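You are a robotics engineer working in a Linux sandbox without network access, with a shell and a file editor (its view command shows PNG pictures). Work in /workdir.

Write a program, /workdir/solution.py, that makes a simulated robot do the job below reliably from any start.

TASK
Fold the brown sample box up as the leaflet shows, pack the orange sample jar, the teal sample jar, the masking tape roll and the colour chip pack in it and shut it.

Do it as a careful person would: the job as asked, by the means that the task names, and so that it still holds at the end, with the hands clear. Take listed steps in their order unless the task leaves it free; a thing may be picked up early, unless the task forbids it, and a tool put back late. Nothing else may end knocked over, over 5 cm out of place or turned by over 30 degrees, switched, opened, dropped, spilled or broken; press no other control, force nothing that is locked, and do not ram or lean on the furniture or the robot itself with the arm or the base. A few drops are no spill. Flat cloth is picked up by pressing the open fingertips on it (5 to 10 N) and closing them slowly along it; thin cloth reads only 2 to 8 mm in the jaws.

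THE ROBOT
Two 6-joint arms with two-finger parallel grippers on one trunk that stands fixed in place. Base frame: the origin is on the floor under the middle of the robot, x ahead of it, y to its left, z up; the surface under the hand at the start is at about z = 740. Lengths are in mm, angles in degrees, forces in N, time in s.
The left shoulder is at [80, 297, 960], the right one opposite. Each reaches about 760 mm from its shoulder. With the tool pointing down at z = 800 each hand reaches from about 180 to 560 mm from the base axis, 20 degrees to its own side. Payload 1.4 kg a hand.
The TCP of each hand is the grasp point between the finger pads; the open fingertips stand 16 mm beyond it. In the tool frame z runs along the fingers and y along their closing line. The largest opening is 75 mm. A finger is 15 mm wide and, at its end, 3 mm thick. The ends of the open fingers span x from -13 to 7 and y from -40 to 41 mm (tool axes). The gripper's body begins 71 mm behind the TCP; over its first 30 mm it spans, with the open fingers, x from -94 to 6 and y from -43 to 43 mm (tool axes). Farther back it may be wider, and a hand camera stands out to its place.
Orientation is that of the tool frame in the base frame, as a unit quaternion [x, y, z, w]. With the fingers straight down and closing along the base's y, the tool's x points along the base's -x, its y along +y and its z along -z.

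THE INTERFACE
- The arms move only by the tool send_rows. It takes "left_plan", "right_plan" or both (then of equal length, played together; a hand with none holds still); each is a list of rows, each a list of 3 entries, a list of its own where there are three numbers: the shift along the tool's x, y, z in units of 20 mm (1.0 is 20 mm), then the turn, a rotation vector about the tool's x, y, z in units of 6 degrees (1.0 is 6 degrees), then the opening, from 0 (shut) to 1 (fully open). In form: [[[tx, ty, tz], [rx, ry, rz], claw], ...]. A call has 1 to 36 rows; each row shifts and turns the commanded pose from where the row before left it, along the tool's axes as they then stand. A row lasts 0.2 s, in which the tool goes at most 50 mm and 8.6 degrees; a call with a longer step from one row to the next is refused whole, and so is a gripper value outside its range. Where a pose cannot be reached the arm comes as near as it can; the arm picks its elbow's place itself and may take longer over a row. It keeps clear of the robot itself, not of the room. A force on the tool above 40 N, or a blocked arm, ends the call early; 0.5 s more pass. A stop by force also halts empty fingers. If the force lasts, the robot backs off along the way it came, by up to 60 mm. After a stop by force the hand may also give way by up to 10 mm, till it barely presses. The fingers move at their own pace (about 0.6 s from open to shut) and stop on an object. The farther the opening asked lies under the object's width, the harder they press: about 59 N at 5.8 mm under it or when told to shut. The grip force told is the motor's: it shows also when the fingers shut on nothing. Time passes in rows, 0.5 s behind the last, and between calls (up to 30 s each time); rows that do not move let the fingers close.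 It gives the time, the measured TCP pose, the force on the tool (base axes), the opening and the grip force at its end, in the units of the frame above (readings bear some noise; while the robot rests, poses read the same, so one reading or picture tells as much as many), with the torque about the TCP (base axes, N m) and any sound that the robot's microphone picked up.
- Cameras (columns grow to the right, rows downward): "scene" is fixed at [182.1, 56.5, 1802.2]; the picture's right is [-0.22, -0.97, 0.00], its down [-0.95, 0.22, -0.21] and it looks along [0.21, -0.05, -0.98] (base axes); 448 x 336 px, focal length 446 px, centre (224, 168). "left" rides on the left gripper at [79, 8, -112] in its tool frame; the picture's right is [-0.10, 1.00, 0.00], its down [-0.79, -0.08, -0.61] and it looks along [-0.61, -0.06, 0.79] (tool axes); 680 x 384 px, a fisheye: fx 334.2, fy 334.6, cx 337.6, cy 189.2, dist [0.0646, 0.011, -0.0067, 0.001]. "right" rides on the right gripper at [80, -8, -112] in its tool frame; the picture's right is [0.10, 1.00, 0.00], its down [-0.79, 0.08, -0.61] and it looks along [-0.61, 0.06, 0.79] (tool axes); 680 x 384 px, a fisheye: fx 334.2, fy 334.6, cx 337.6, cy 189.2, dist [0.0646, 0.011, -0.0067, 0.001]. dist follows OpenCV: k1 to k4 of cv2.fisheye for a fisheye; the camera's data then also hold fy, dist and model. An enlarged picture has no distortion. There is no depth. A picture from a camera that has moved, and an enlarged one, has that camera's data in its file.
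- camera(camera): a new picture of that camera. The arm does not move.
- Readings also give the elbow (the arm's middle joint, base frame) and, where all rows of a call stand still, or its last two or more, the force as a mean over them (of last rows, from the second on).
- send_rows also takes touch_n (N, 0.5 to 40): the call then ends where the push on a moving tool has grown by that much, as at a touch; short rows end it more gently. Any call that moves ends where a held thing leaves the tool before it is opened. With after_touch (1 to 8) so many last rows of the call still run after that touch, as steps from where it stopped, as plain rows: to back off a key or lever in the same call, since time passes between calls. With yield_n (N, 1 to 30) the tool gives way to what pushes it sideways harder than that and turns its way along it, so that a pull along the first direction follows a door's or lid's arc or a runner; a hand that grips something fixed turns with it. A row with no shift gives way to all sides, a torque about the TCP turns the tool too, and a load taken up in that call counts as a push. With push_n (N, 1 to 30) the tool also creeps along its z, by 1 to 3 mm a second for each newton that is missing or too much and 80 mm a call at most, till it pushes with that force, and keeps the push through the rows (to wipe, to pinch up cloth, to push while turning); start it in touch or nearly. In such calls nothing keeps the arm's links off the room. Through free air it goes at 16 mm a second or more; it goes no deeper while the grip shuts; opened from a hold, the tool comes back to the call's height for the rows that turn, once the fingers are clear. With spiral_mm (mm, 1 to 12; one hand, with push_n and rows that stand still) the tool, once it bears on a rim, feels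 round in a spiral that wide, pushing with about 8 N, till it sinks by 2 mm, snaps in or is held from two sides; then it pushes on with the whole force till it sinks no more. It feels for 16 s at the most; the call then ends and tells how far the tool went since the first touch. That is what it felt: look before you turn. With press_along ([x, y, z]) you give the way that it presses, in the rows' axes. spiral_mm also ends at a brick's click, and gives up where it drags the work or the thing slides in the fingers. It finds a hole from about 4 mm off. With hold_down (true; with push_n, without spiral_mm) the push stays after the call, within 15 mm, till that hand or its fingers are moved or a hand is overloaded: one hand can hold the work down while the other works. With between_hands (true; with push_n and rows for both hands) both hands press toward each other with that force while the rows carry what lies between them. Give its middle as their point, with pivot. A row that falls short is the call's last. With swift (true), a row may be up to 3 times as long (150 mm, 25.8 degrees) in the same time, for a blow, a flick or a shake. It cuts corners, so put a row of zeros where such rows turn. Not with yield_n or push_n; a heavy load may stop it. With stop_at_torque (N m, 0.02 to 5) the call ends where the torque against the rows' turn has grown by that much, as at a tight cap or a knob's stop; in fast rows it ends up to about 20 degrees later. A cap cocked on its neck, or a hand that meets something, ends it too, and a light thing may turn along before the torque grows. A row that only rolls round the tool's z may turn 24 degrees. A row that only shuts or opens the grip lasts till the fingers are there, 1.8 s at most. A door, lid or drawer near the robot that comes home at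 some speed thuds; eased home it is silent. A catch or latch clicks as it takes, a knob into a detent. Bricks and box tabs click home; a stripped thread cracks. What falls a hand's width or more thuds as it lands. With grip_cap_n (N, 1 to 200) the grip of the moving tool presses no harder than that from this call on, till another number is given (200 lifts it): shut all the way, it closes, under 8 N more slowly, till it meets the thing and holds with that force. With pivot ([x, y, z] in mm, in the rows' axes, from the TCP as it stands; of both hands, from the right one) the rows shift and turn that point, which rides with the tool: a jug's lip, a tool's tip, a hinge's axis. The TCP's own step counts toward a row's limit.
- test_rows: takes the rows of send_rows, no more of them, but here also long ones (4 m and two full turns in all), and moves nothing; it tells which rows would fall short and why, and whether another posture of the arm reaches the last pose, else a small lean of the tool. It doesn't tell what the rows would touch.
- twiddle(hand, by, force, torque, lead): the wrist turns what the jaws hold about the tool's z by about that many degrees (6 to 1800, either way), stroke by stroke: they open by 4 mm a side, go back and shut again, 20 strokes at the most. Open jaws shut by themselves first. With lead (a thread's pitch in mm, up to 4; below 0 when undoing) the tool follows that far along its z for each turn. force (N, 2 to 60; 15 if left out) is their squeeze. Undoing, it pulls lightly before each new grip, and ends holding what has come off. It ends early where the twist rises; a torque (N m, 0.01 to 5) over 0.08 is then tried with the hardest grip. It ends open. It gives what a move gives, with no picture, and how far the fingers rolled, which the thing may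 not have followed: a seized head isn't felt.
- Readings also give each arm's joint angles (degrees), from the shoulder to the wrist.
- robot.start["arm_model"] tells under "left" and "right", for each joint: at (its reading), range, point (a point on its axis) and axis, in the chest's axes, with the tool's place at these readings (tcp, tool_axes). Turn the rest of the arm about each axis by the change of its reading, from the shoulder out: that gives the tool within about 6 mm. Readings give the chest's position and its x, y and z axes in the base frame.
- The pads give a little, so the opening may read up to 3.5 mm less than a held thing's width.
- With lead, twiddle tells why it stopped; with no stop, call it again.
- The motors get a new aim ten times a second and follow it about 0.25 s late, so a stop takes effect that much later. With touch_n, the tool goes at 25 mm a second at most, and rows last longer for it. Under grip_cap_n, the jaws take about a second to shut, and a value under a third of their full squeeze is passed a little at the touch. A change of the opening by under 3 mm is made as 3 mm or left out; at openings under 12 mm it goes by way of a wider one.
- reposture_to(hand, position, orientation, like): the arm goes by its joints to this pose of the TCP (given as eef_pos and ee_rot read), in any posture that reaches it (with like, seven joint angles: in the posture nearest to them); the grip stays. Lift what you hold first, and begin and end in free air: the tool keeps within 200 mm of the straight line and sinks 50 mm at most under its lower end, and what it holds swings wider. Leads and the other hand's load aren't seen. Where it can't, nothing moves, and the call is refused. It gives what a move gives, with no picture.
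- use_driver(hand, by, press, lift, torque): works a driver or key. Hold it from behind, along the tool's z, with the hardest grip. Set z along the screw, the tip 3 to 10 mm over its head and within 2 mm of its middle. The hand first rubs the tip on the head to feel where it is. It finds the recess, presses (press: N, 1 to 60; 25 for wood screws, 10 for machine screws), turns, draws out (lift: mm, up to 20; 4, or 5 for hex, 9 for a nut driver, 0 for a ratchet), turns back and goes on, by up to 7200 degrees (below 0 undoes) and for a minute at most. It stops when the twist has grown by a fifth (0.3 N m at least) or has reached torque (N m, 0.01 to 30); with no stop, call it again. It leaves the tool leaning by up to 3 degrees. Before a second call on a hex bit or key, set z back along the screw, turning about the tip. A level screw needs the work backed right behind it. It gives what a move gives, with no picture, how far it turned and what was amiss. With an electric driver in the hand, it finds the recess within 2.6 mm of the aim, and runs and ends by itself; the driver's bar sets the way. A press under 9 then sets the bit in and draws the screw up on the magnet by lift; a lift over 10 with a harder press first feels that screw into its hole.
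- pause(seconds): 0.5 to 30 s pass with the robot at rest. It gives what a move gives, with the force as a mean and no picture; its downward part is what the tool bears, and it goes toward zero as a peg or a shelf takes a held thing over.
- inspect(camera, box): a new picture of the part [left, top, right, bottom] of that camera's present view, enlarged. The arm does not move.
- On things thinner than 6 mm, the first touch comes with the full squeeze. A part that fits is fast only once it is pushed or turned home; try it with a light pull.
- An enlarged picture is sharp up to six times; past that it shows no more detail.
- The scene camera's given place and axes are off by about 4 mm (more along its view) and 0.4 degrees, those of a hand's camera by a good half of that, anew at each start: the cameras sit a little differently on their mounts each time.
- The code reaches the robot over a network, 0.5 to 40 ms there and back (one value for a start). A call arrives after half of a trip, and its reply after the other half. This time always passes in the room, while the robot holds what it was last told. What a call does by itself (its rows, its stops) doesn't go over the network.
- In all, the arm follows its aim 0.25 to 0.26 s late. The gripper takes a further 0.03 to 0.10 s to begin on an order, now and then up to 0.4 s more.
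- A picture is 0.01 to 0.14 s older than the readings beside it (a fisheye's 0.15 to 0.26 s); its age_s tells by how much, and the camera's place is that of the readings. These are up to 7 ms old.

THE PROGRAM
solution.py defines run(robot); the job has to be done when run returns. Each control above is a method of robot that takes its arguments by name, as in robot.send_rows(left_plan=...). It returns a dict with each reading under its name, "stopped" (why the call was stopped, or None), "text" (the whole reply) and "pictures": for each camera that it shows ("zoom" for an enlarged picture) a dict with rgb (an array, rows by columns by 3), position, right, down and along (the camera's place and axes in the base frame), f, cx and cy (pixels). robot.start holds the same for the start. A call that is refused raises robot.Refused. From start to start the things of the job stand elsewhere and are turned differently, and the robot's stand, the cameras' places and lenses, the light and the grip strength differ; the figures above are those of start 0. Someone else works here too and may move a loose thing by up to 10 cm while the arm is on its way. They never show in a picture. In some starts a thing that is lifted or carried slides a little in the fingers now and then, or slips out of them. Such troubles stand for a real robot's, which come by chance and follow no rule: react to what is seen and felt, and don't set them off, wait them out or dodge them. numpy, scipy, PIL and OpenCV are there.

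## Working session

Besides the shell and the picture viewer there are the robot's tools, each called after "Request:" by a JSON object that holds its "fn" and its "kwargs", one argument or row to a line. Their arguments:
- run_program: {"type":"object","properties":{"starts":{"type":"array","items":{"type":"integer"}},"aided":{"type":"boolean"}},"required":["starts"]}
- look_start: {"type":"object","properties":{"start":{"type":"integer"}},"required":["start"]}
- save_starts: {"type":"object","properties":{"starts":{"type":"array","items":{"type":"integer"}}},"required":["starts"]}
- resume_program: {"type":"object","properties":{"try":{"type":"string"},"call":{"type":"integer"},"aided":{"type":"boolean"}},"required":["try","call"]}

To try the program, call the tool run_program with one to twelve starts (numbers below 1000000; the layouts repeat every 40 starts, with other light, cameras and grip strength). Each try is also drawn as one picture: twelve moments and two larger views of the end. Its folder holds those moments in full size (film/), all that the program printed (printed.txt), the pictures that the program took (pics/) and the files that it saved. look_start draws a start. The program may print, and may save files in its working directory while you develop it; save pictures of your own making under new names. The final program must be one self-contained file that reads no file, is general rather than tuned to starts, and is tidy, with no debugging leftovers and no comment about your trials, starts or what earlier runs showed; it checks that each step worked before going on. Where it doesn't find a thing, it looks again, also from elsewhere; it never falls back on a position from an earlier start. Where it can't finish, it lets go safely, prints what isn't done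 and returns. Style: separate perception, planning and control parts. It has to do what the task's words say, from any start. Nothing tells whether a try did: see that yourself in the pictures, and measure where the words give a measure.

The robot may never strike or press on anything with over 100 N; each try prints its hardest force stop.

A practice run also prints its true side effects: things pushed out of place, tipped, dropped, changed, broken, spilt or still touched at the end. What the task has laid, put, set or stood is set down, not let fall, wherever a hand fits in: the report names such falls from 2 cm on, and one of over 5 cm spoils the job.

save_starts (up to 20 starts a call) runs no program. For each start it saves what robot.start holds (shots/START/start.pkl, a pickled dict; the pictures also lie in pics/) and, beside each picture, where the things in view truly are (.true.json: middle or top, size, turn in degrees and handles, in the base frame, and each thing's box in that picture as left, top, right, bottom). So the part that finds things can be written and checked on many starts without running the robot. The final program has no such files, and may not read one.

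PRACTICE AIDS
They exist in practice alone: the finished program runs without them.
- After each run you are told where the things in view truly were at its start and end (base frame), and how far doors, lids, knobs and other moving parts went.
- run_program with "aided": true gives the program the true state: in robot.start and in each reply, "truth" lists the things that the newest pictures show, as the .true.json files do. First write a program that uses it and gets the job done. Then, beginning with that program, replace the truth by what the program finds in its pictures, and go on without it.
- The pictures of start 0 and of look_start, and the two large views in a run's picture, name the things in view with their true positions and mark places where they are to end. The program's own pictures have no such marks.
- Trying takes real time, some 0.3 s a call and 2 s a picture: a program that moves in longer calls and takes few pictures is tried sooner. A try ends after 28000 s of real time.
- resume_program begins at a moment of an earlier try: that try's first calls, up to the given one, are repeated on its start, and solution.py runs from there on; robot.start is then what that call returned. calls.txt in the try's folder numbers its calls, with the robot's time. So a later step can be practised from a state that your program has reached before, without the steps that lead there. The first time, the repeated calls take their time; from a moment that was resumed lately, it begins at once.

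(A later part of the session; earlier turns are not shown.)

Request:
{"fn": "resume_program", "kwargs": {
  "try": "034_start17",
  "call": 376,
  "aided": true
}}

```text
start 17: the program ran to its end; ended at 718 s after 47 calls; force stops 0; side effects: sample box is still touched; picture: runs/035_start17/film.png
truly, at the start (base frame, mm): brown sample box middle [404.0, -114.0, 741.0], turned -171.0 degrees; orange sample jar middle [305.0, 228.0, 759.0], turned -87.0 degrees; brown sample box inside top [404.0, -115.0, 743.0], turned -171.0 degrees; teal sample jar middle [309.0, 152.0, 759.0], turned -87.0 degrees; masking tape roll middle [395.0, 231.0, 753.0], turned -177.0 degrees; colour chip pack middle [399.0, 155.0, 753.0], turned -87.0 degrees; brown sample box right front ear middle [270.0, -21.0, 741.0], turned to -0.0 degrees (shut 90.0, open 0.0); picking tray middle [355.0, 193.0, 747.0], turned -87.0 degrees; brown sample box right side middle [287.0, -132.0, 741.0], turned to -0.0 degrees (shut 90.0, open 0.0); brown sample box front wall middle [386.0, -2.0, 741.0], turned to -0.0 degrees (shut 90.0, open 0.0); brown sample box wall top middle [382.0, 28.0, 741.0], turned to 0.0 degrees (shut 90.0, open 0.0); brown sample box inner wall middle [377.0, 57.0, 741.0], turned to 0.0 degrees (shut 90.0, open 0.0); folded teal t-shirt middle [364.0, 478.0, 792.0], turned -90.0 degrees; brown sample box right back ear middle [305.0, -243.0, 741.0], turned to 0.0 degrees (shut 90.0, open 0.0); folded teal t-shirt middle [377.0, 477.0, 771.0], turned -89.0 degrees; folded teal t-shirt middle [368.0, 480.0, 750.0], turned -91.0 degrees
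truly, at the end (base frame, mm): brown sample box middle [362.0, -165.0, 741.0], turned 173.0 degrees; orange sample jar middle [305.0, 228.0, 759.0], turned -87.0 degrees; brown sample box inside top [362.0, -167.0, 743.0], turned 173.0 degrees; teal sample jar middle [309.0, 152.0, 759.0], turned -87.0 degrees; masking tape roll middle [395.0, 231.0, 753.0], turned -177.0 degrees; colour chip pack middle [399.0, 155.0, 753.0], turned -87.0 degrees; brown sample box front wall middle [377.0, -53.0, 742.0], turned to 0.4 degrees (shut 90.0, open 0.0); brown sample box right front ear middle [308.0, -68.0, 771.0], turned to 77.0 degrees (shut 90.0, open 0.0); brown sample box right back ear middle [285.0, -244.0, 771.0], turned to 80.4 degrees (shut 90.0, open 0.0); brown sample box back wall middle [348.0, -278.0, 741.0], turned to 0.0 degrees (shut 90.0, open 0.0); brown sample box wall top middle [380.0, -23.0, 742.0], turned to -0.9 degrees (shut 90.0, open 0.0); brown sample box left front ear middle [441.0, -87.0, 773.0], turned to 81.3 degrees (shut 90.0, open 0.0); brown sample box inner wall middle [384.0, 4.0, 751.0], turned to 19.9 degrees (shut 90.0, open 0.0); brown sample box left back ear middle [419.0, -264.0, 773.0], turned to 75.8 degrees (shut 90.0, open 0.0); brown sample box right side middle [268.0, -153.0, 768.0], turned to 82.7 degrees (shut 90.0, open 0.0); brown sample box left side middle [458.0, -177.0, 768.0], turned to 78.2 degrees (shut 90.0, open 0.0)
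truly, parts that move: brown sample box right front ear turns from 90 (shut) to 0 (open) degrees: -0 at the start, -0 to 132.9 on the way, 77 at the end; brown sample box right side turns from 90 (shut) to 0 (open) degrees: -0 at the start, -0 to 83 on the way, 82.7 at the end; brown sample box front wall turns from 90 (shut) to 0 (open) degrees: -0 at the start, -0.2 to 0.4 on the way, 0.4 at the end; brown sample box wall top turns from 90 (shut) to 0 (open) degrees: 0 at the start, -0.9 to 5.4 on the way, -0.9 at the end; brown sample box inner wall turns from 90 (shut) to 0 (open) degrees: 0 at the start, 0 to 42.5 on the way, 19.9 at the end; brown sample box right back ear turns from 90 (shut) to 0 (open) degrees: 0 at the start, 0 to 135.7 on the way, 80.4 at the end; brown sample box left side turns from 90 (shut) to 0 (open) degrees: 81.4 at the start, 78.2 to 81.4 on the way, 78.2 at the end; brown sample box left back ear turns from 90 (shut) to 0 (open) degrees: -1.1 at the start, -1.1 to 131.6 on the way, 75.8 at the end
389 pinned off [-1.7 -4.8 -2.7] rot [-1.7  0.4  0. ] w 0.0 g 42 F [ 0. -0. 20.] {} [362.0, -165.0, 741.0] -7.0  
CHECKPOINT 390 
397 behind a -129.1 z 7.4 roll -45.1 w 0.0 g 39 F [-0.  0.  1.] {} [362.0, -165.0, 741.0] -7.0  
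399 roll a -97.5 z 26.2 roll -44.2 w 0.0 g 39 F [-0.  6. -1.] {'top': 5.4, 'inner': 31.9} [362.0, -165.0, 741.0] -7.0  
401 roll a -47.8 z 61.8 roll -46.4 w 0.0 g 40 F [-0.  0. -3.] {'top': -0.9, 'inner': 19.9} [362.0, -165.0, 741.0] -7.0  
403 roll a -10.9 z 82.8 roll -43.7 w 49.8 g 0 F [-4.  3.  2.] {} [362.0, -165.0, 741.0] -7.0  
405 roll a 28.6 z 72.3 roll -35.4 w 49.8 g 0 F [-4.  4.  1.] {} [362.0, -165.0, 741.0] -7.0  
407 roll a 34.0 z 55.5 roll -24.6 w 46.7 g 0 F [-5.  5. -0.] {} [362.0, -165.0, 741.0] -7.0  
409 roll a 31.6 z 30.3 roll -12.6 w 43.7 g 0 F [-5.  5. -1.] {} [362.0, -165.0, 741.0] -7.0  
411 roll a 30.9 z 9.2 roll -2.3 w 38.8 g 0 F [-7.  8.  0.] {} [362.0, -165.0, 741.0] -7.0  
413 roll a 33.8 z -6.5 roll 1.9 w 35.7 g 0 F [-5.  6.  0.] {} [362.0, -165.0, 741.0] -7.0  
415 roll a 35.8 z -7.4 roll 1.4 w 35.7 g 0 F [ 6. -6.  8.] {} [362.0, -165.0, 741.0] -7.0  
417 roll a 32.3 z -5.2 roll -0.4 w 23.6 g 0 F [ 2. -7.  0.] {} [362.0, -165.0, 741.0] -7.0  
419 roll a 16.5 z -5.1 roll -0.0 w 11.8 g 1 F [ 6. -8.  0.] {} [362.0, -165.0, 741.0] -7.0  
421 squeezed a 10.4 z -4.9 roll -0.0 w 0.0 g 44 F [ 6. -8. -0.] {} [362.0, -165.0, 741.0] -7.0  
CHECKPOINT 421 
423 opened a 16.8 z -5.1 roll 0.8 w 25.1 g 0 F [ 6. -7. -0.] {} [362.0, -165.0, 741.0] -7.0  
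CHECKPOINT 423
```

```bash
cd /workdir && cat $(ls -d runs/* | tail -1)/printed.txt | cut -c1-250 | head -7
```

```text
389 pinned off [-1.7 -4.8 -2.7] rot [-1.7  0.4  0. ] w 0.0 g 42 F [ 0. -0. 20.] {} [362.0, -165.0, 741.0] -7.0  
CHECKPOINT 390 
397 behind a -129.1 z 7.4 roll -45.1 w 0.0 g 39 F [-0.  0.  1.] {} [362.0, -165.0, 741.0] -7.0  
399 roll a -97.5 z 26.2 roll -44.2 w 0.0 g 39 F [-0.  6. -1.] {'top': 5.4, 'inner': 31.9} [362.0, -165.0, 741.0] -7.0  
401 roll a -47.8 z 61.8 roll -46.4 w 0.0 g 40 F [-0.  0. -3.] {'top': -0.9, 'inner': 19.9} [362.0, -165.0, 741.0] -7.0  
403 roll a -10.9 z 82.8 roll -43.7 w 49.8 g 0 F [-4.  3.  2.] {} [362.0, -165.0, 741.0] -7.0  
405 roll a 28.6 z 72.3 roll -35.4 w 49.8 g 0 F [-4.  4.  1.] {} [362.0, -165.0, 741.0] -7.0  
```

```bash
cd /workdir && ls && ls src exp tools && wc -l src/* && cat b.sh
```

```text
__pycache__
b.sh
build.sh
exp
pics
runs
shots
solution.py
src
start0
tmp
tools
exp:
e1.py
e10.py
e11.py
e12.py
e13.py
e14.py
e15.py
e16.py
e17.py
e18.py
e19.py
e2.py
e20.py
e21.py
e22.py
e23.py
e3.py
e4.py
e5.py
e6.py
e7.py
e8.py
e9.py
flatfit.py
pinch.py
pinch2.py

src:
ctl0.py
ctl1.py
ctl2.py
dev.py
dev2.py
kin.py
model.py
skills.py

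tools:
cal1.py
cal2.py
cal3.py
cat.py
clear.py
dev.py
kp.py
kp2.py
kp3.py
reach.py
rect.py
sheet.py
tk.py
tops.py
   70 src/ctl0.py
  133 src/ctl1.py
  164 src/ctl2.py
   61 src/dev.py
   20 src/dev2.py
  115 src/kin.py
   85 src/model.py
  243 src/skills.py
  891 total
#!/bin/bash
cd /workdir; cat src/kin.py src/model.py src/ctl2.py src/skills.py src/dev.py src/dev2.py "$@" > solution.py; python3 -m py_compile solution.py
```

```bash
cd /workdir && cat src/kin.py src/model.py src/ctl2.py
```

```text
import re

import numpy as np
import cv2
from scipy import ndimage
from scipy.optimize import least_squares
from scipy.spatial.transform import Rotation

X, Y, Z = np.eye(3)


def unit(v):
    v = np.asarray(v, float)
    return v / np.linalg.norm(v)


def rot(axis, degrees):
    return cv2.Rodrigues(unit(axis) * np.radians(degrees))[0]


def rotvec(R):
    return Rotation.from_matrix(R).as_rotvec()


def pose(p=(0, 0, 0), R=None):
    T = np.eye(4)
    T[:3, 3] = p
    if R is not None:
        T[:3, :3] = R
    return T


def inv(T):
    return pose(-T[:3, :3].T @ T[:3, 3], T[:3, :3].T)


def apply(T, points):
    return np.asarray(points, float) @ T[:3, :3].T + T[:3, 3]


def about(point, axis, degrees):
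    R = rot(axis, degrees)
    return pose(point - R @ point, R)


def axes(z, x):
    """Tool orientation whose fingers point along z and whose camera side faces x."""
    z = unit(z)
    x = unit(np.asarray(x, float) - np.dot(x, z) * z)
    return np.column_stack([x, np.cross(z, x), z])


def blend(A, B, s):
    R = A[:3, :3] @ Rotation.from_rotvec(s * rotvec(A[:3, :3].T @ B[:3, :3])).as_matrix()
    return pose((1 - s) * A[:3, 3] + s * B[:3, 3], R)


def gap(A, B):
    return np.linalg.norm(A[:3, 3] - B[:3, 3]), np.degrees(np.linalg.norm(rotvec(A[:3, :3].T @ B[:3, :3])))


LIMITS = np.array([[-148, 173], [-88, 118], [2, 175], [-88, 88], [2, 178], [-118, 118]], float)
SIDE = {'left': 1, 'right': -1}


def joints(hand, T):
    """Elbow-up joint angles for a tool pose and their least margin (degrees; negative: out of reach)."""
    s = SIDE[hand]
    R = T[:3, :3]
    w = T[:3, 3] - 166.3 * R[:, 2] - 44 * R[:, 0] - [60, 300 * s, 960]
    yaw = np.arctan2(w[1], w[0])
    c, n = np.cos(yaw), np.sin(yaw)
    Rl = np.array([[c, n, 0], [-n, c, 0], [0, 0, 1]]) @ R
    z = Rl[:, 2]
    pitch = np.arctan2(z[0], z[2]) % (2 * np.pi)
    swing = np.arccos(np.clip(-s * z[1], -1, 1))
    e = np.array([np.cos(pitch), 0, -np.sin(pitch)])
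    roll = s * np.arctan2(Rl[:, 1] @ e, Rl[:, 0] @ e)
    r, h = np.hypot(w[0], w[1]) - 20 - 74 * np.sin(pitch), w[2] - 74 * np.cos(pitch)
    a, b, crank = 264.0, np.hypot(60, 245), np.arctan2(60, 245)
    d = np.hypot(r, h)
    bend = np.arccos(np.clip((d * d - a * a - b * b) / (2 * a * b), -1, 1))
    shoulder = np.arctan2(r, h) - np.arctan2(b * np.sin(bend), a + b * np.cos(bend))
    elbow = bend + crank
    q = np.degrees([-s * yaw, shoulder, elbow, pitch - shoulder - elbow, swing, roll])
    margin = min((q - LIMITS[:, 0]).min(), (LIMITS[:, 1] - q).min(), (a + b - d) / 2)
    return q, margin


def linkage(hand, q):
    """Tool pose for six joint angles, with a point on each joint's axis and that axis."""
    s = SIDE[hand]
    rest = np.array([[60, 300 * s, 960], [80, 300 * s, 960], [80, 300 * s, 1224], [20, 300 * s, 1469],
                     [20, 300 * s, 1543], [20, 300 * s, 1543]], float)
    T, points, directions = np.eye(4), [], []
    for point, axis, angle in zip(rest, (-s * Z, Y, Y, Y, -s * X, Y), q):
        points.append(apply(T, point))
        directions.append(T[:3, :3] @ axis)
        T = T @ about(point, axis, angle)
    return T @ pose([64, 133.7 * s, 1543], axes(-s * Y, X)), np.array(points), np.array(directions)


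def chain(hand, q):
    return linkage(hand, q)[0]


def joint_torques(hand, q, wrench):
    """Torques (N m) with which the tool exerts a force (N) and a moment about the TCP (N mm)."""
    T, points, directions = linkage(hand, q)
    return ((np.cross(T[:3, 3] - points, wrench[:3]) + wrench[3:]) * directions).sum(1) / 1000


def nudge(x):
    """Small pose from three shifts (mm) and three turns (degrees)."""
    return pose(x[:3], cv2.Rodrigues(np.radians(np.array(x[3:6], float)))[0])


TABLE = 740.0
CARD = 3.0


def mirrored(half):
    return half + [(-u, v) for u, v in half[::-1]]


def build_panels():
    """name -> (parent, point on the crease, crease axis, outline) in the flat blank's frame."""
    panels = {
        'base': (None, None, None, mirrored([(91.5, -86.6), (91.5, 86.6)])),
        'front': ('base', (0, 86.6), X, mirrored([(91.5, 86.6), (93.3, 93), (93.3, 139.6)])),
        'top': ('front', (0, 139.6), X, mirrored([(89.3, 139.6), (89.0, 146.4)])),
        'inner': ('top', (0, 146.4), X, mirrored([(89.0, 146.4), (86.2, 198.2)])),
        'back': ('base', (0, -86.6), -X, mirrored([(91.8, -139.3), (91.8, -86.6)])),
        'lid': ('back', (0, -139.3), -X, mirrored([(88, -302.5), (88, -139.3)])),
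        'flap': ('lid', (0, -302.5), -X, mirrored([(70.8, -348.2), (82.5, -302.5)])),
    }
    wing = [(87.1, -296.3), (132.2, -279.3), (132.2, -197), (124, -179.7), (114.8, -164.3), (105.8, -154.5),
            (96.7, -148.3), (87.1, -146.7)]
    ear = [(95.2, 83.3), (143.3, 83.3), (143.3, 123.5), (133.4, 143.6), (95.2, 143.6)]
    for name, s in (('far', 1), ('near', -1)):
        side = [(91.5, -84), (145, -84), (145, 84), (91.5, 84)]
        panels[name] = ('base', (91.5 * s, 0), -s * Y, [(s * u, v) for u, v in side][::s])
        panels[name + ' wing'] = ('lid', (87.1 * s, 0), -s * Y, [(s * u, v) for u, v in wing][::s])
        for end, t in (('front', 1), ('back', -1)):
            panels[f'{name} {end} ear'] = (name, (0, 83.3 * t), t * X, [(s * u, t * v) for u, v in ear][::s * t])
    return panels


PANELS = build_panels()


def panel_poses(B, angles):
    """Pose of each panel (flat frame, z = 0 in the middle of the card) for a box pose and crease angles."""
    poses = {}
    for name, (parent, point, axis, _) in PANELS.items():
        poses[name] = B if parent is None else poses[parent] @ about(np.array([*point, 0.0]), axis, angles.get(name, 0))
    return poses


def box_pose(x, y, turn):
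    return pose([x, y, TABLE + CARD / 2], rot(Z, turn))


class View:
    """A picture with its camera."""

    def __init__(self, picture):
        self.rgb = picture['rgb']
        self.T = pose(picture['position'], Rotation.from_matrix(
            np.column_stack([picture['right'], picture['down'], picture['along']])).as_matrix())
        self.f = np.array([picture['f'], picture.get('fy', picture['f'])])
        self.c = np.array([picture['cx'], picture['cy']]) - 0.5
        self.dist = picture.get('dist') if picture.get('model') == 'fisheye' else None

    def project(self, points, T=None):
        p = apply(inv(self.T if T is None else T), points)
        if self.dist is None:
            return p[..., :2] / np.maximum(p[..., 2:], 1e-3) * self.f + self.c
        r = np.maximum(np.hypot(p[..., 0], p[..., 1]), 1e-9)
        t = np.minimum(np.arctan2(r, p[..., 2]), 1.6)
        k, t2 = self.dist, t * t
        scale = t * (1 + t2 * (k[0] + t2 * (k[1] + t2 * (k[2] + t2 * k[3])))) / r
        return p[..., :2] * scale[..., None] * self.f + self.c

    def rays(self, pixels):
        m = (np.asarray(pixels, float) - self.c) / self.f
        if self.dist is None:
            d = np.concatenate([m, np.ones_like(m[..., :1])], -1)
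        else:
            r = np.maximum(np.hypot(m[..., 0], m[..., 1]), 1e-9)
            k, t = self.dist, r
            for _ in range(8):
                t2 = t * t
                t = r / (1 + t2 * (k[0] + t2 * (k[1] + t2 * (k[2] + t2 * k[3]))))
            d = np.concatenate([m * (np.sin(t) / r)[..., None], np.cos(t)[..., None]], -1)
        return d / np.linalg.norm(d, axis=-1, keepdims=True) @ self.T[:3, :3].T

    def on_plane(self, pixels, z):
        d = self.rays(pixels)
        return self.T[:3, 3] + d * ((z - self.T[2, 3]) / d[..., 2:])


HANDS = ('left', 'right')
STIFFNESS = np.array([80, 80, 80, 20, 10, 10.0])
FRICTION = np.array([0.2, 1.0, 0.65, 0.55, 0.55, 0.7])
OPEN = 75.0
TIP = 16.0


class Failure(Exception):
    """A step of the job could not be done."""


class Step:
    """A true tool pose, a jaw opening (mm) and the wrench that the tool is to exert there."""

    def __init__(self, T, jaws=None, force=(0, 0, 0), at=None, moment=(0, 0, 0), dwell=0):
        lever = np.zeros(3) if at is None else at - T[:3, 3]
        self.T, self.jaws, self.dwell = T, jaws, dwell
        self.wrench = np.r_[force, np.cross(lever, force) + moment]


class Arm:
    """Turns true tool poses into rows for one soft arm."""

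    def __init__(self, name, start):
        self.name, self.offset, self.trim = name, np.zeros(6), np.zeros(6)
        self.update(start)
        self.mount = inv(self.read) @ View(start['pictures'][name]).T
        self.jaws = min(self.width, OPEN)
        self.resync()

    def update(self, reply):
        get = lambda key: reply[f'{self.name}_{key}']
        self.read = pose(get('eef_pos'), Rotation.from_quat(get('ee_rot')).as_matrix())
        self.width, self.grip, self.force = get('width'), get('finger_force'), np.array(get('ft_force'))

    def resync(self):
        self.aim, self.goal, self.trim = self.read, Step(self.at), np.zeros(6)

    @property
    def at(self):
        return chain(self.name, joints(self.name, self.read)[0] + self.offset)

    def command(self, q, wrench):
        give = np.degrees(joint_torques(self.name, q, wrench) / STIFFNESS)
        return chain(self.name, q - self.offset + self.trim + give)

    def plan(self, steps, stride, turn, lead):
        aims, q0 = [], joints(self.name, self.goal.T)[0]
        for step in steps:
            step = step if isinstance(step, Step) else Step(step)
            self.jaws = self.jaws if step.jaws is None else float(np.clip(step.jaws, 0, OPEN))
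            far, angle = gap(self.goal.T, step.T)
            push = np.linalg.norm(step.wrench[:3] - self.goal.wrench[:3])
            count = int(np.ceil(max(far / stride, angle / turn, push / 5, 0.1)))
            for s in np.arange(1, count + 1) / count:
                q, margin = joints(self.name, blend(self.goal.T, step.T, s))
                if margin < 0:
                    raise Failure(f'the {self.name} arm cannot reach {step.T[:3, 3].round()} {q.round()}')
                self.trim = np.clip(self.trim + 2 * (q - q0), -lead * FRICTION, lead * FRICTION)
                aims.append((self.command(q, (1 - s) * self.goal.wrench + s * step.wrench), self.jaws))
                q0 = q
            aims += aims[-1:] * step.dwell
            self.goal = step
        return aims

    def correction(self):
        """Aims that overcome the friction which keeps the joints short of the goal."""
        q = joints(self.name, self.goal.T)[0]
        error = q - joints(self.name, self.at)[0]
        held = joints(self.name, self.aim)[0] - joints(self.name, self.read)[0]
        way = np.sign(error)
        self.trim = np.where(abs(error) > 0.08, way * np.maximum(0.85 * FRICTION, way * held), 0.5 * held)
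        return [(self.command(q, self.goal.wrench), self.jaws)] * 2

    def rows(self, aims):
        """Up to a call's worth of rows, each with the index of the aim that it heads for."""
        rows, last = [], self.aim
        for index, (T, jaws) in enumerate(aims):
            far, angle = gap(last, T)
            count, first = int(np.ceil(max(far / 48, angle / 8.3, 0.1))), last
            for s in np.arange(1, count + 1) / count:
                aim = blend(first, T, s)
                D, last = inv(last) @ aim, aim
                row = [(D[:3, 3] / 20).tolist(), (np.degrees(rotvec(D[:3, :3])) / 6).tolist(), jaws / OPEN]
                rows.append((row, aim, index + (s == 1)))
        return rows[:36]


class Rig:
    """Both arms and the cameras."""

    def __init__(self, robot):
        self.robot = robot
        self.arms = {name: Arm(name, robot.start) for name in HANDS}
        self.scene = View(robot.start['pictures']['scene'])

    def call(self, control, **arguments):
        reply = getattr(self.robot, control)(**arguments)
        if 'left_eef_pos' in reply:
            for arm in self.arms.values():
                arm.update(reply)
        return reply

    def send(self, arm, aims, **options):
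        """False if the arm was stopped on the way; a change in what the jaws hold does not count."""
        while aims:
            rows, targets, done = zip(*arm.rows(aims))
            reply = self.call('send_rows', **{arm.name + '_plan': list(rows)}, **options)
            if 'held thing left' in (reply['stopped'] or ''):
                row = re.search(r'stopped in row (\d+)', reply['text'])
                arm.aim = arm.read
                aims = aims[min(done[int(row[1]) - 1 if row else -1], len(aims) - 1):]
            elif reply['stopped'] or 'out of reach' in reply['text']:
                arm.resync()
                return False
            else:
                arm.aim, aims = targets[-1], aims[done[-1]:]
        return True

    def jaws(self, arm, width, **options):
        arm.jaws = float(width)
        return self.send(arm, [(arm.aim, arm.jaws)], **options)

    def move(self, arm, steps, stride=25, turn=5, lead=1.0, **options):
        return self.send(arm, arm.plan(steps, stride, turn, lead), **options)

    def travel(self, arm, T, jaws=None):
        """Like move, but the wrist turns the way that its joint allows."""
        A = arm.goal.T
        q0, q1 = joints(arm.name, A)[0], joints(arm.name, T)[0]
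        count = int(max(np.abs(q1 - q0).max() / 15, 1)) + 1
        steps = []
        for s in np.arange(1, count + 1) / count:
            P = chain(arm.name, (1 - s) * q0 + s * q1)
            P[2, 3] = max(P[2, 3], (1 - s) * A[2, 3] + s * T[2, 3])
            steps.append(Step(P, jaws))
        return self.move(arm, steps, stride=40, turn=8)

    def settle(self, arm, tolerance=1.0, tries=4):
        for _ in range(tries):
            if gap(arm.at, arm.goal.T)[0] < tolerance or not self.send(arm, arm.correction()):
                break

    def look(self, camera):
        return View(self.call('camera', camera=camera)['pictures'][camera])

    def zoom(self, point, half):
        centre = self.scene.project(point)
        size = np.array(self.scene.rgb.shape[1::-1])
        reach = np.minimum(half * self.scene.f[0] / np.linalg.norm(self.scene.T[:3, 3] - point), size[0] / 2)
        reach = reach * size / size[0]
        centre = np.clip(centre, reach, size - reach)
        box = np.r_[centre - reach, centre + reach].tolist()
        return View(self.call('inspect', camera='scene', box=box)['pictures']['zoom'])


DOWN = axes(-Z, -X)


def tip_pose(tip, R, y=0.0):
    """Tool pose that puts a fingertip, y along the closing line from the middle, at a point."""
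    return pose(np.asarray(tip, float) - R @ np.array([0, y, TIP]), R)
```

```bash
cd /workdir && cat src/skills.py src/dev.py src/dev2.py exp/e23.py
```

```text
class Box:
    """Where the blank lies and how far each crease is folded."""

    def __init__(self, B):
        self.B, self.angles = B, dict.fromkeys(PANELS, 0.0)

    def at(self, u, v, z=0.0):
        return apply(self.B, [u, v, z])

    def poses(self, **changes):
        return panel_poses(self.B, {**self.angles, **changes})

    def crease(self, name, along=0.0):
        parent, point, axis, _ = PANELS[name]
        P = self.poses()[parent]
        return apply(P, np.array([*point, 0.0]) + along * np.abs(axis)), P[:3, :3] @ axis


def margin(hand, steps):
    return min(joints(hand, step.T if isinstance(step, Step) else step)[1] for step in steps)


def eased(hand, T, room=3):
    """The pose, leant away from the shoulder about the fingertips as far as reaching it takes."""
    tip = apply(T, [0, 0, TIP])
    across = np.cross(tip - [60, 300 * SIDE[hand], 0], Z)
    for lean in range(0, 50, 2):
        leant = about(tip, across, lean) @ T
        if joints(hand, leant)[1] > room:
            return leant
    return T


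class Section:
    """Finger poses in a cut across a level crease: a runs inward from it, roll leans the hand inward."""

    def __init__(self, box, name, length, along, camera, pitch=0):
        self.c, self.k = box.crease(name, along)
        self.n, self.length = np.cross(self.k, Z), length
        self.R = rot(self.n, pitch) @ axes(-Z, camera * self.k)
        self.inner = np.sign(self.R[:, 1] @ self.n)

    def spot(self, a, z=0.0):
        return self.c + a * self.n + (CARD / 2 + z) * Z

    def hand(self, tip, roll, width):
        return tip_pose(tip, rot(self.k, roll) @ self.R, self.inner * width / 2)

    def outer(self, tip, roll, width):
        return self.hand(tip, roll, -width)

    def stand(self, a, roll, width, z=0.0):
        return self.hand(self.spot(a, z), roll, width)

    def on_panel(self, angle, radius, off=0.0):
        R = rot(self.k, angle)
        return self.c + R @ (off * Z - radius * self.n)

    def edge(self, angle):
        return self.length * np.cos(np.radians(angle)), self.length * np.sin(np.radians(angle))


class Folder:
    def __init__(self, rig, box):
        self.rig, self.box, self.arm = rig, box, rig.arms['right']

    def hover(self, T, jaws, clear=90, arm=None):
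        """Goes over a pose by way of free air."""
        arm, top = arm or self.arm, TABLE + TIP + clear
        lifted = lambda A: eased(arm.name, pose([*A[:2, 3], max(A[2, 3], top)], A[:3, :3]))
        self.rig.move(arm, [lifted(arm.goal.T)])
        self.rig.travel(arm, lifted(T), jaws)
        self.rig.move(arm, [eased(arm.name, T, 1)])
        self.rig.settle(arm, 1.5)

    def seat(self, cut, angle, press=20):
        """Straddles a low panel, one fingertip in its crease and one at its edge, and takes it."""
        rig, arm, lean = self.rig, self.arm, -2.5
        wide = min(OPEN, cut.edge(angle)[0] + 15)
        self.hover(cut.stand(7, lean, wide, cut.edge(angle)[1] + 12), wide)
        rig.move(arm, [cut.stand(7, lean, wide, 3)], stride=12)
        rig.settle(arm, 1.2)
        at = cut.spot(-8 if angle < 4 else 3)
        rig.move(arm, [Step(cut.stand(7, lean, wide), None, -press * Z, at, dwell=1)], lead=0)
        width = cut.edge(angle - lean)[0] - 4.5
        rig.move(arm, [Step(cut.stand(-2.5, lean, width + 2), None, -press * Z + 2 * cut.n, at)], lead=0)
        rig.jaws(arm, width, grip_cap_n=200)
        self.note('seated', cut)
        return width

    def lever(self, cut, width, roll, press=20, moment=350, tighten=0):
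        steps = [Step(cut.stand(-2.5, r, width + 2), width - tighten * (r > 12), -press * Z + 3 * cut.n, cut.spot(-2.5),
                      cut.k * moment * min(1, r / 23)) for r in np.linspace(0, roll, 7)[1:]]
        self.rig.move(self.arm, steps, turn=4, lead=0.7)
        self.note('levered', cut)

    def lift(self, cut, angle, roll, dwell=4):
        rig, arm = self.rig, self.arm
        width = self.seat(cut, angle)
        self.lever(cut, width, roll, tighten=3.2 * (angle < 8))
        rig.call('pause', seconds=dwell)
        rig.move(arm, [Step(cut.stand(-2.5, 0.7 * roll, width + 16), width + 16, -5 * Z, cut.spot(-2.5), dwell=2),
                       cut.stand(5.5, 0.5 * roll, width + 24, 12), Step(cut.stand(7, 0, OPEN, 50), OPEN)], turn=4)
        self.note('free', cut)

    def stand_up(self, cut, angle, last_roll, roll=25, moment=300):
        rig, arm = self.rig, self.arm
        width = self.seat(cut, angle)
        self.lever(cut, width, roll, press=16, moment=moment)
        depth = cut.edge(angle + 2.5)[1]
        steps = [Step(cut.stand(-2.5, roll, width + 2), width, -4 * Z, cut.spot(-2.5), cut.k * moment)]
        for w in (35, 22, 12, 3):
            turned = roll + np.degrees(np.arctan2(depth, w) + np.arcsin(CARD / np.hypot(w, depth)))
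            radius = cut.length - np.sqrt(w * w + depth * depth - CARD ** 2)
            steps.append(Step(cut.hand(cut.on_panel(turned, radius, CARD / 2), roll, w), 0, -3 * Z, cut.c, cut.k * moment))
        steps[-1].dwell = 3
        rig.move(arm, steps, stride=30)
        self.note('clamped', cut)
        held = lambda r, out=0: cut.hand(cut.on_panel(90 + r, radius + out), r, 0)
        rig.move(arm, [Step(held(r), 0, -4 * Z, cut.c, cut.k * moment) for r in np.linspace(roll, last_roll, 4)[1:]])
        rig.call('pause', seconds=10)
        self.note('over', cut)
        rest = rest_angle(90 + last_roll) - 90
        rig.move(arm, [Step(held(r), 0, -2 * Z, cut.c) for r in np.linspace(last_roll, rest, 5)[1:]])
        rig.jaws(arm, 45)
        rig.move(arm, [eased(arm.name, held(rest, 45))])
        self.note('free', cut)

    def overfold(self, cut, angle, target=139, roll=30, press=22):
        """One fingertip pins the parent while the other pushes the standing panel over toward it."""
        rig, arm = self.rig, self.arm
        a = min(46, 70 - cut.edge(angle)[0])
        self.hover(cut.stand(a, 3, OPEN, cut.length + 5), OPEN)
        rig.move(arm, [cut.stand(a, 3, OPEN, 3)], stride=15)
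        rig.settle(arm, 1.5)
        pin = cut.spot(a)
        rig.move(arm, [Step(cut.stand(a, 3, OPEN), None, -press * Z, pin)], lead=0)
        rig.move(arm, [Step(cut.stand(a, r, OPEN), None, -press * Z + 7 * r / roll * cut.n, pin, cut.k * 4 * r)
                       for r in np.linspace(3, roll, 4)[1:]], turn=4, lead=0.7)
        t = np.radians(target)
        last = (a * np.sin(t) + CARD / 2 * (1 + np.cos(t))) / np.sin(t - np.radians(roll + 2)) - 5
        widths = np.linspace(OPEN, last, int((OPEN - last) / 3.5) + 1)[1:]
        rig.move(arm, [Step(cut.stand(a, roll, w - 4), w, -press * Z + 9 * cut.n, pin, cut.k * 200) for w in widths])
        rig.call('pause', seconds=10)
        self.note('over', cut)
        rig.move(arm, [Step(cut.stand(a, roll, w), w, -press * Z, pin) for w in (40, 50, 62, OPEN)]
                 + [Step(cut.stand(a, 8, OPEN), OPEN, -10 * Z, pin), cut.stand(a, 3, OPEN, 5), cut.stand(a, 3, OPEN, 70)])
        self.note('free', cut)

    def grasp_pose(self, name, point, camera):
        """Hand that comes down the face of a standing panel to take it between the pads."""
        P = self.box.poses()[name]
        normal = P[:3, 2]
        return tip_pose(apply(P, [*point, 0]), axes(-Z + normal * normal[2], camera * np.cross(Z, normal)))

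    def carry(self, name, point, B):
        """Takes a standing wall and slides the box to a new pose by it."""
        rig, arm, box = self.rig, self.arm, self.box
        move = B @ inv(box.B)
        T = max((self.grasp_pose(name, point, camera) for camera in (1, -1)), key=lambda T: margin(arm.name, [T, move @ T]))
        self.hover(T @ pose([0, 0, -45]), 40)
        rig.move(arm, [T])
        rig.settle(arm)
        rig.jaws(arm, 0)
        rig.move(arm, [move @ T], stride=12, turn=3)
        rig.settle(arm)
        rig.jaws(arm, 40)
        rig.move(arm, [move @ T @ pose([0, 0, -45])])
        self.note('carried')

    def turn_ear(self, name, target=138, press=5, moment=90):
        rig, arm, box = self.rig, self.arm, self.box
        outline = np.array(PANELS[name][3])
        su, sv = np.sign(outline.mean(0))
        c, k = box.crease(name, 0)
        start = box.angles[name]
        options = []
        for camera in (1, -1):
            T = self.grasp_pose(name, (su * 124, sv * 120), camera)
            if T[:3, 0] @ (T[:3, 3] - c) > 0:
                T = self.grasp_pose(name, (su * 124, sv * 130), camera)
            angles = np.linspace(start, target, 15)
            fine = np.cumprod([joints(arm.name, about(c, k, a - start) @ T)[1] > 3 for a in angles])
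            options.append((fine.sum(), angles[fine.sum() - 1], T))
        _, target, T = max(options, key=lambda option: option[0])
        held = lambda angle: about(c, k, angle - start) @ T
        self.hover(held(start) @ pose([0, 0, -40]), 36)
        rig.move(arm, [held(start)])
        rig.settle(arm)
        rig.jaws(arm, 0)
        rig.move(arm, [Step(held(a), 0, -press * Z, moment=k * moment) for a in np.linspace(start, target, 18)[1:]], turn=8)
        self.note('turned')
        rig.call('pause', seconds=10)
        rest = rest_angle(target)
        rig.move(arm, [Step(held(a), 0, -press * Z * (a > rest + 5)) for a in np.linspace(target, rest, 6)[1:]], turn=8)
        rig.jaws(arm, 36)
        rig.move(arm, [eased(arm.name, held(rest) @ pose([0, 0, -45]))])
        self.note('free')

    def pin(self, v=-58, lean=10, press=25):
        rig, arm, box = self.rig, self.arm, self.box
        R = box.B[:3, :3] @ rot(X, lean) @ DOWN
        spot = box.at(-20, v, CARD / 2)
        self.hover(tip_pose(spot + 65 * Z, R), 0)
        rig.move(arm, [tip_pose(spot + 3 * Z, R)])
        rig.settle(arm, 1.5)
        rig.move(arm, [Step(tip_pose(spot, R), 0, -press * Z, spot)], lead=0)
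        self.note('pinned')

    def roll_over(self, cut):
        rig, arm = self.rig, rig_left(self)
        def step(a, z, roll, width, inward=0, up=0):
            tip = cut.spot(a, z)
            return Step(cut.hand(tip, roll, width), width, inward * cut.n + up * Z, tip)
        self.hover(step(-130, 40, -45, 0).T, 0, arm=arm)
        rig.move(arm, [step(-130, 7, -45, 0)])
        rig.settle(arm, 1.5)
        self.note('behind', cut, arm=arm)
        def arc(angle):
            t = np.radians(angle)
            radius, force = np.interp(angle, (5, 45), (97, 79)), np.interp(angle, (5, 30, 100), (1, 3, 4.5))
            return step(-radius * np.cos(t), radius * np.sin(t), np.interp(angle, (60, 106), (-45, -35)), 50 * (angle > 65),
                        force * np.sin(t + 0.4), force * np.cos(t + 0.4))
        for group in ([arc(5), arc(15)], [arc(30), arc(45)], [arc(60), arc(75)], [arc(90), arc(106)],
                      [step(30, 71, -25, 48, 4, -6)], [step(35, 60, -15, 44, 3, -9)], [step(35, 45, -5, 39, 3, -11)], [step(34, 28, 0, 36, 3, -12)],
                      [step(33, 13, 0, 35, 3, -10)], [step(22, 12, 0, 24, 2, -6)], [step(10, 12, 0, 12, 1, -5)]):
            rig.move(arm, group, stride=10, turn=4, grip_cap_n=200)
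            self.note('roll', cut, arm=arm)
        rig.jaws(arm, 0)
        self.note('squeezed', cut, arm=arm)
        checkpoint(self)
        rig.jaws(arm, 25)
        self.note('opened', cut, arm=arm)


def rig_left(f):
    return f.rig.arms['left']


def rest_angle(held):
    return 0.68 * (held - 16)

import pickle, glob, sys, copy
np.set_printoptions(precision=1, suppress=True, linewidth=200)
LOG = []; TRUTH = {}; CALLS = [0]
_call = Rig.call
def call(self, control, **a):
    CALLS[0] += 1
    r = _call(self, control, **a)
    for t in r.get('truth', []): TRUTH[t['name'].replace('brown sample box ', '')] = dict(t, call=CALLS[0])
    for line in r['text'].split('\n'):
        if control == 'send_rows' and not line.startswith(('t:', 'left_', 'right_', 'chest', 'left joints', 'right joints', 'stops so far')):
            print('   !!', CALLS[0], line[:200])
    LOG.append(dict(r, n=CALLS[0], control=control, arms={h: copy.deepcopy(a.__dict__) for h, a in self.arms.items()}))
    return r
Rig.call = call
class P(pickle.Pickler):
    def reducer_override(self, o):
        if type(o).__name__ == 'Step': return (np.array, (o.T,))
        return NotImplemented
def dump():
    P(open('log.pkl', 'wb')).dump(LOG)
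def show(tag, arm):
    T, A = arm.at, arm.goal.T
    print(CALLS[0], tag, arm.name[0], 'at', T[:3, 3], 'off', T[:3, 3] - A[:3, 3], 'rot', np.degrees(rotvec(T[:3, :3] @ A[:3, :3].T)), 'F', arm.force, 'w', arm.width, arm.grip)
NAMES = {'right side': 'near', 'left side': 'far', 'front wall': 'front', 'wall top': 'top', 'inner wall': 'inner', 'back wall': 'back', 'lid': 'lid', 'tuck flap': 'flap'}
def myname(n): return NAMES.get(n) or n.replace('right', 'near').replace('left', 'far').replace('lid wing', 'wing').replace('lid ', '')
def true_angles(fresh=False): return {myname(n): t['now'] for n, t in TRUTH.items() if 'now' in t and (not fresh or t['call'] == CALLS[0])}
def true_box():
    b = TRUTH['brown sample box']; return box_pose(*b['centre'][:2], b['yaw'] - 180)
def angles():
    b = TRUTH.get('brown sample box')
    print('   ', {n: a for n, a in true_angles(True).items() if abs(a) > 0.9}, b and (b['centre'], (b['yaw']) % 360 - 180, b['tilt'], 'old' * (b['call'] != CALLS[0])))
def restore_old(robot, run, call):
    L = pickle.load(open(glob.glob(f'/workdir/runs/{run}*')[0] + '/log.pkl', 'rb'))
    class R: start = L[0]
    g = Rig(R); g.robot = robot; CALLS[0] = call
    for h, a in g.arms.items():
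        a.update(L[call]['state']); a.offset = L[call]['offset'][h]; a.aim = L[call]['aim'][h]; a.goal = Step(L[call]['goal'][h]); a.trim = L[call]['trim'][h]; a.jaws = 75 * L[call]['claw'][h]
    return g
def freeze(o):
    if isinstance(o, dict): return {k: freeze(v) for k, v in o.items()}
    if isinstance(o, list): return [freeze(v) for v in o]
    if type(o).__name__ in globals() and hasattr(o, '__dict__') and not isinstance(o, type):
        return ('@', type(o).__name__, id(o), {k: freeze(v) for k, v in o.__dict__.items() if k != 'robot'})
    return o
def thaw(o, robot, seen):
    if isinstance(o, dict): return {k: thaw(v, robot, seen) for k, v in o.items()}
    if isinstance(o, list): return [thaw(v, robot, seen) for v in o]
    if isinstance(o, tuple) and len(o) == 4 and isinstance(o[0], str) and o[0] == '@':
        if o[2] not in seen:
            c = globals()[o[1]]; x = seen[o[2]] = c.__new__(c); x.__dict__.update(thaw(o[3], robot, seen))
            if o[1] == 'Rig': x.robot = robot
        return seen[o[2]]
    return o
def checkpoint(o, tag=''):
    print('CHECKPOINT', CALLS[0], tag)
    pickle.dump((freeze(o), TRUTH), open(f'ck{CALLS[0]}.pkl', 'wb'))
def restore(robot, run, call):
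    o, t = pickle.load(open(glob.glob(f'/workdir/runs/{run}*')[0] + f'/ck{call}.pkl', 'rb'))
    TRUTH.update(t); CALLS[0] = call
    return thaw(o, robot, {})

def refresh(self):
    self.rig.zoom(self.box.at(0, -40, 30), 230)
    self.box.B = true_box(); self.box.angles.update({n: a for n, a in true_angles().items() if n in PANELS})
def note(self, tag, cut=None, arm=None):
    arm = arm or self.arm; A = arm.at; s = ''
    if cut is not None:
        t = apply(A, [0, cut.inner * arm.width / 2, 16]) - cut.spot(0)
        s = 'a %.1f z %.1f roll %.1f' % (t @ cut.n, t[2], np.degrees(np.arctan2(-A[:3, 2] @ cut.n, -A[2, 2])))
    else: s = 'off %s rot %s' % (A[:3, 3] - arm.goal.T[:3, 3], np.degrees(rotvec(A[:3, :3] @ arm.goal.T[:3, :3].T)))
    self.rig.zoom(self.box.at(0, -40, 30), 230)
    old = LAST.copy(); now = true_angles(); LAST.update(now)
    b = TRUTH['brown sample box']
    print(CALLS[0], tag, s, 'w %.1f g %.0f F' % (arm.width, arm.grip), arm.force.round(), {n: a for n, a in now.items() if abs(a - old.get(n, 0)) > 0.6}, b['centre'], b['yaw'] % 360 - 180, b['tilt'] or '', 'old' * (b['call'] != CALLS[0]))
LAST = {}
Folder.refresh = refresh; Folder.note = note
def resume(robot, run, call):
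    o = restore(robot, run, call)
    if isinstance(o, Rig): o = Folder(o, Box(true_box()))
    o.refresh(); LAST.update(true_angles()); return o

def run(robot):
    f = resume(robot,'034',376); box=f.box
    try:
        f.pin(); f.refresh(); checkpoint(f)
        f.roll_over(Section(box,'front',53,-15,-1)); checkpoint(f)
    except Failure as e: print(e)
    finally: dump()
```

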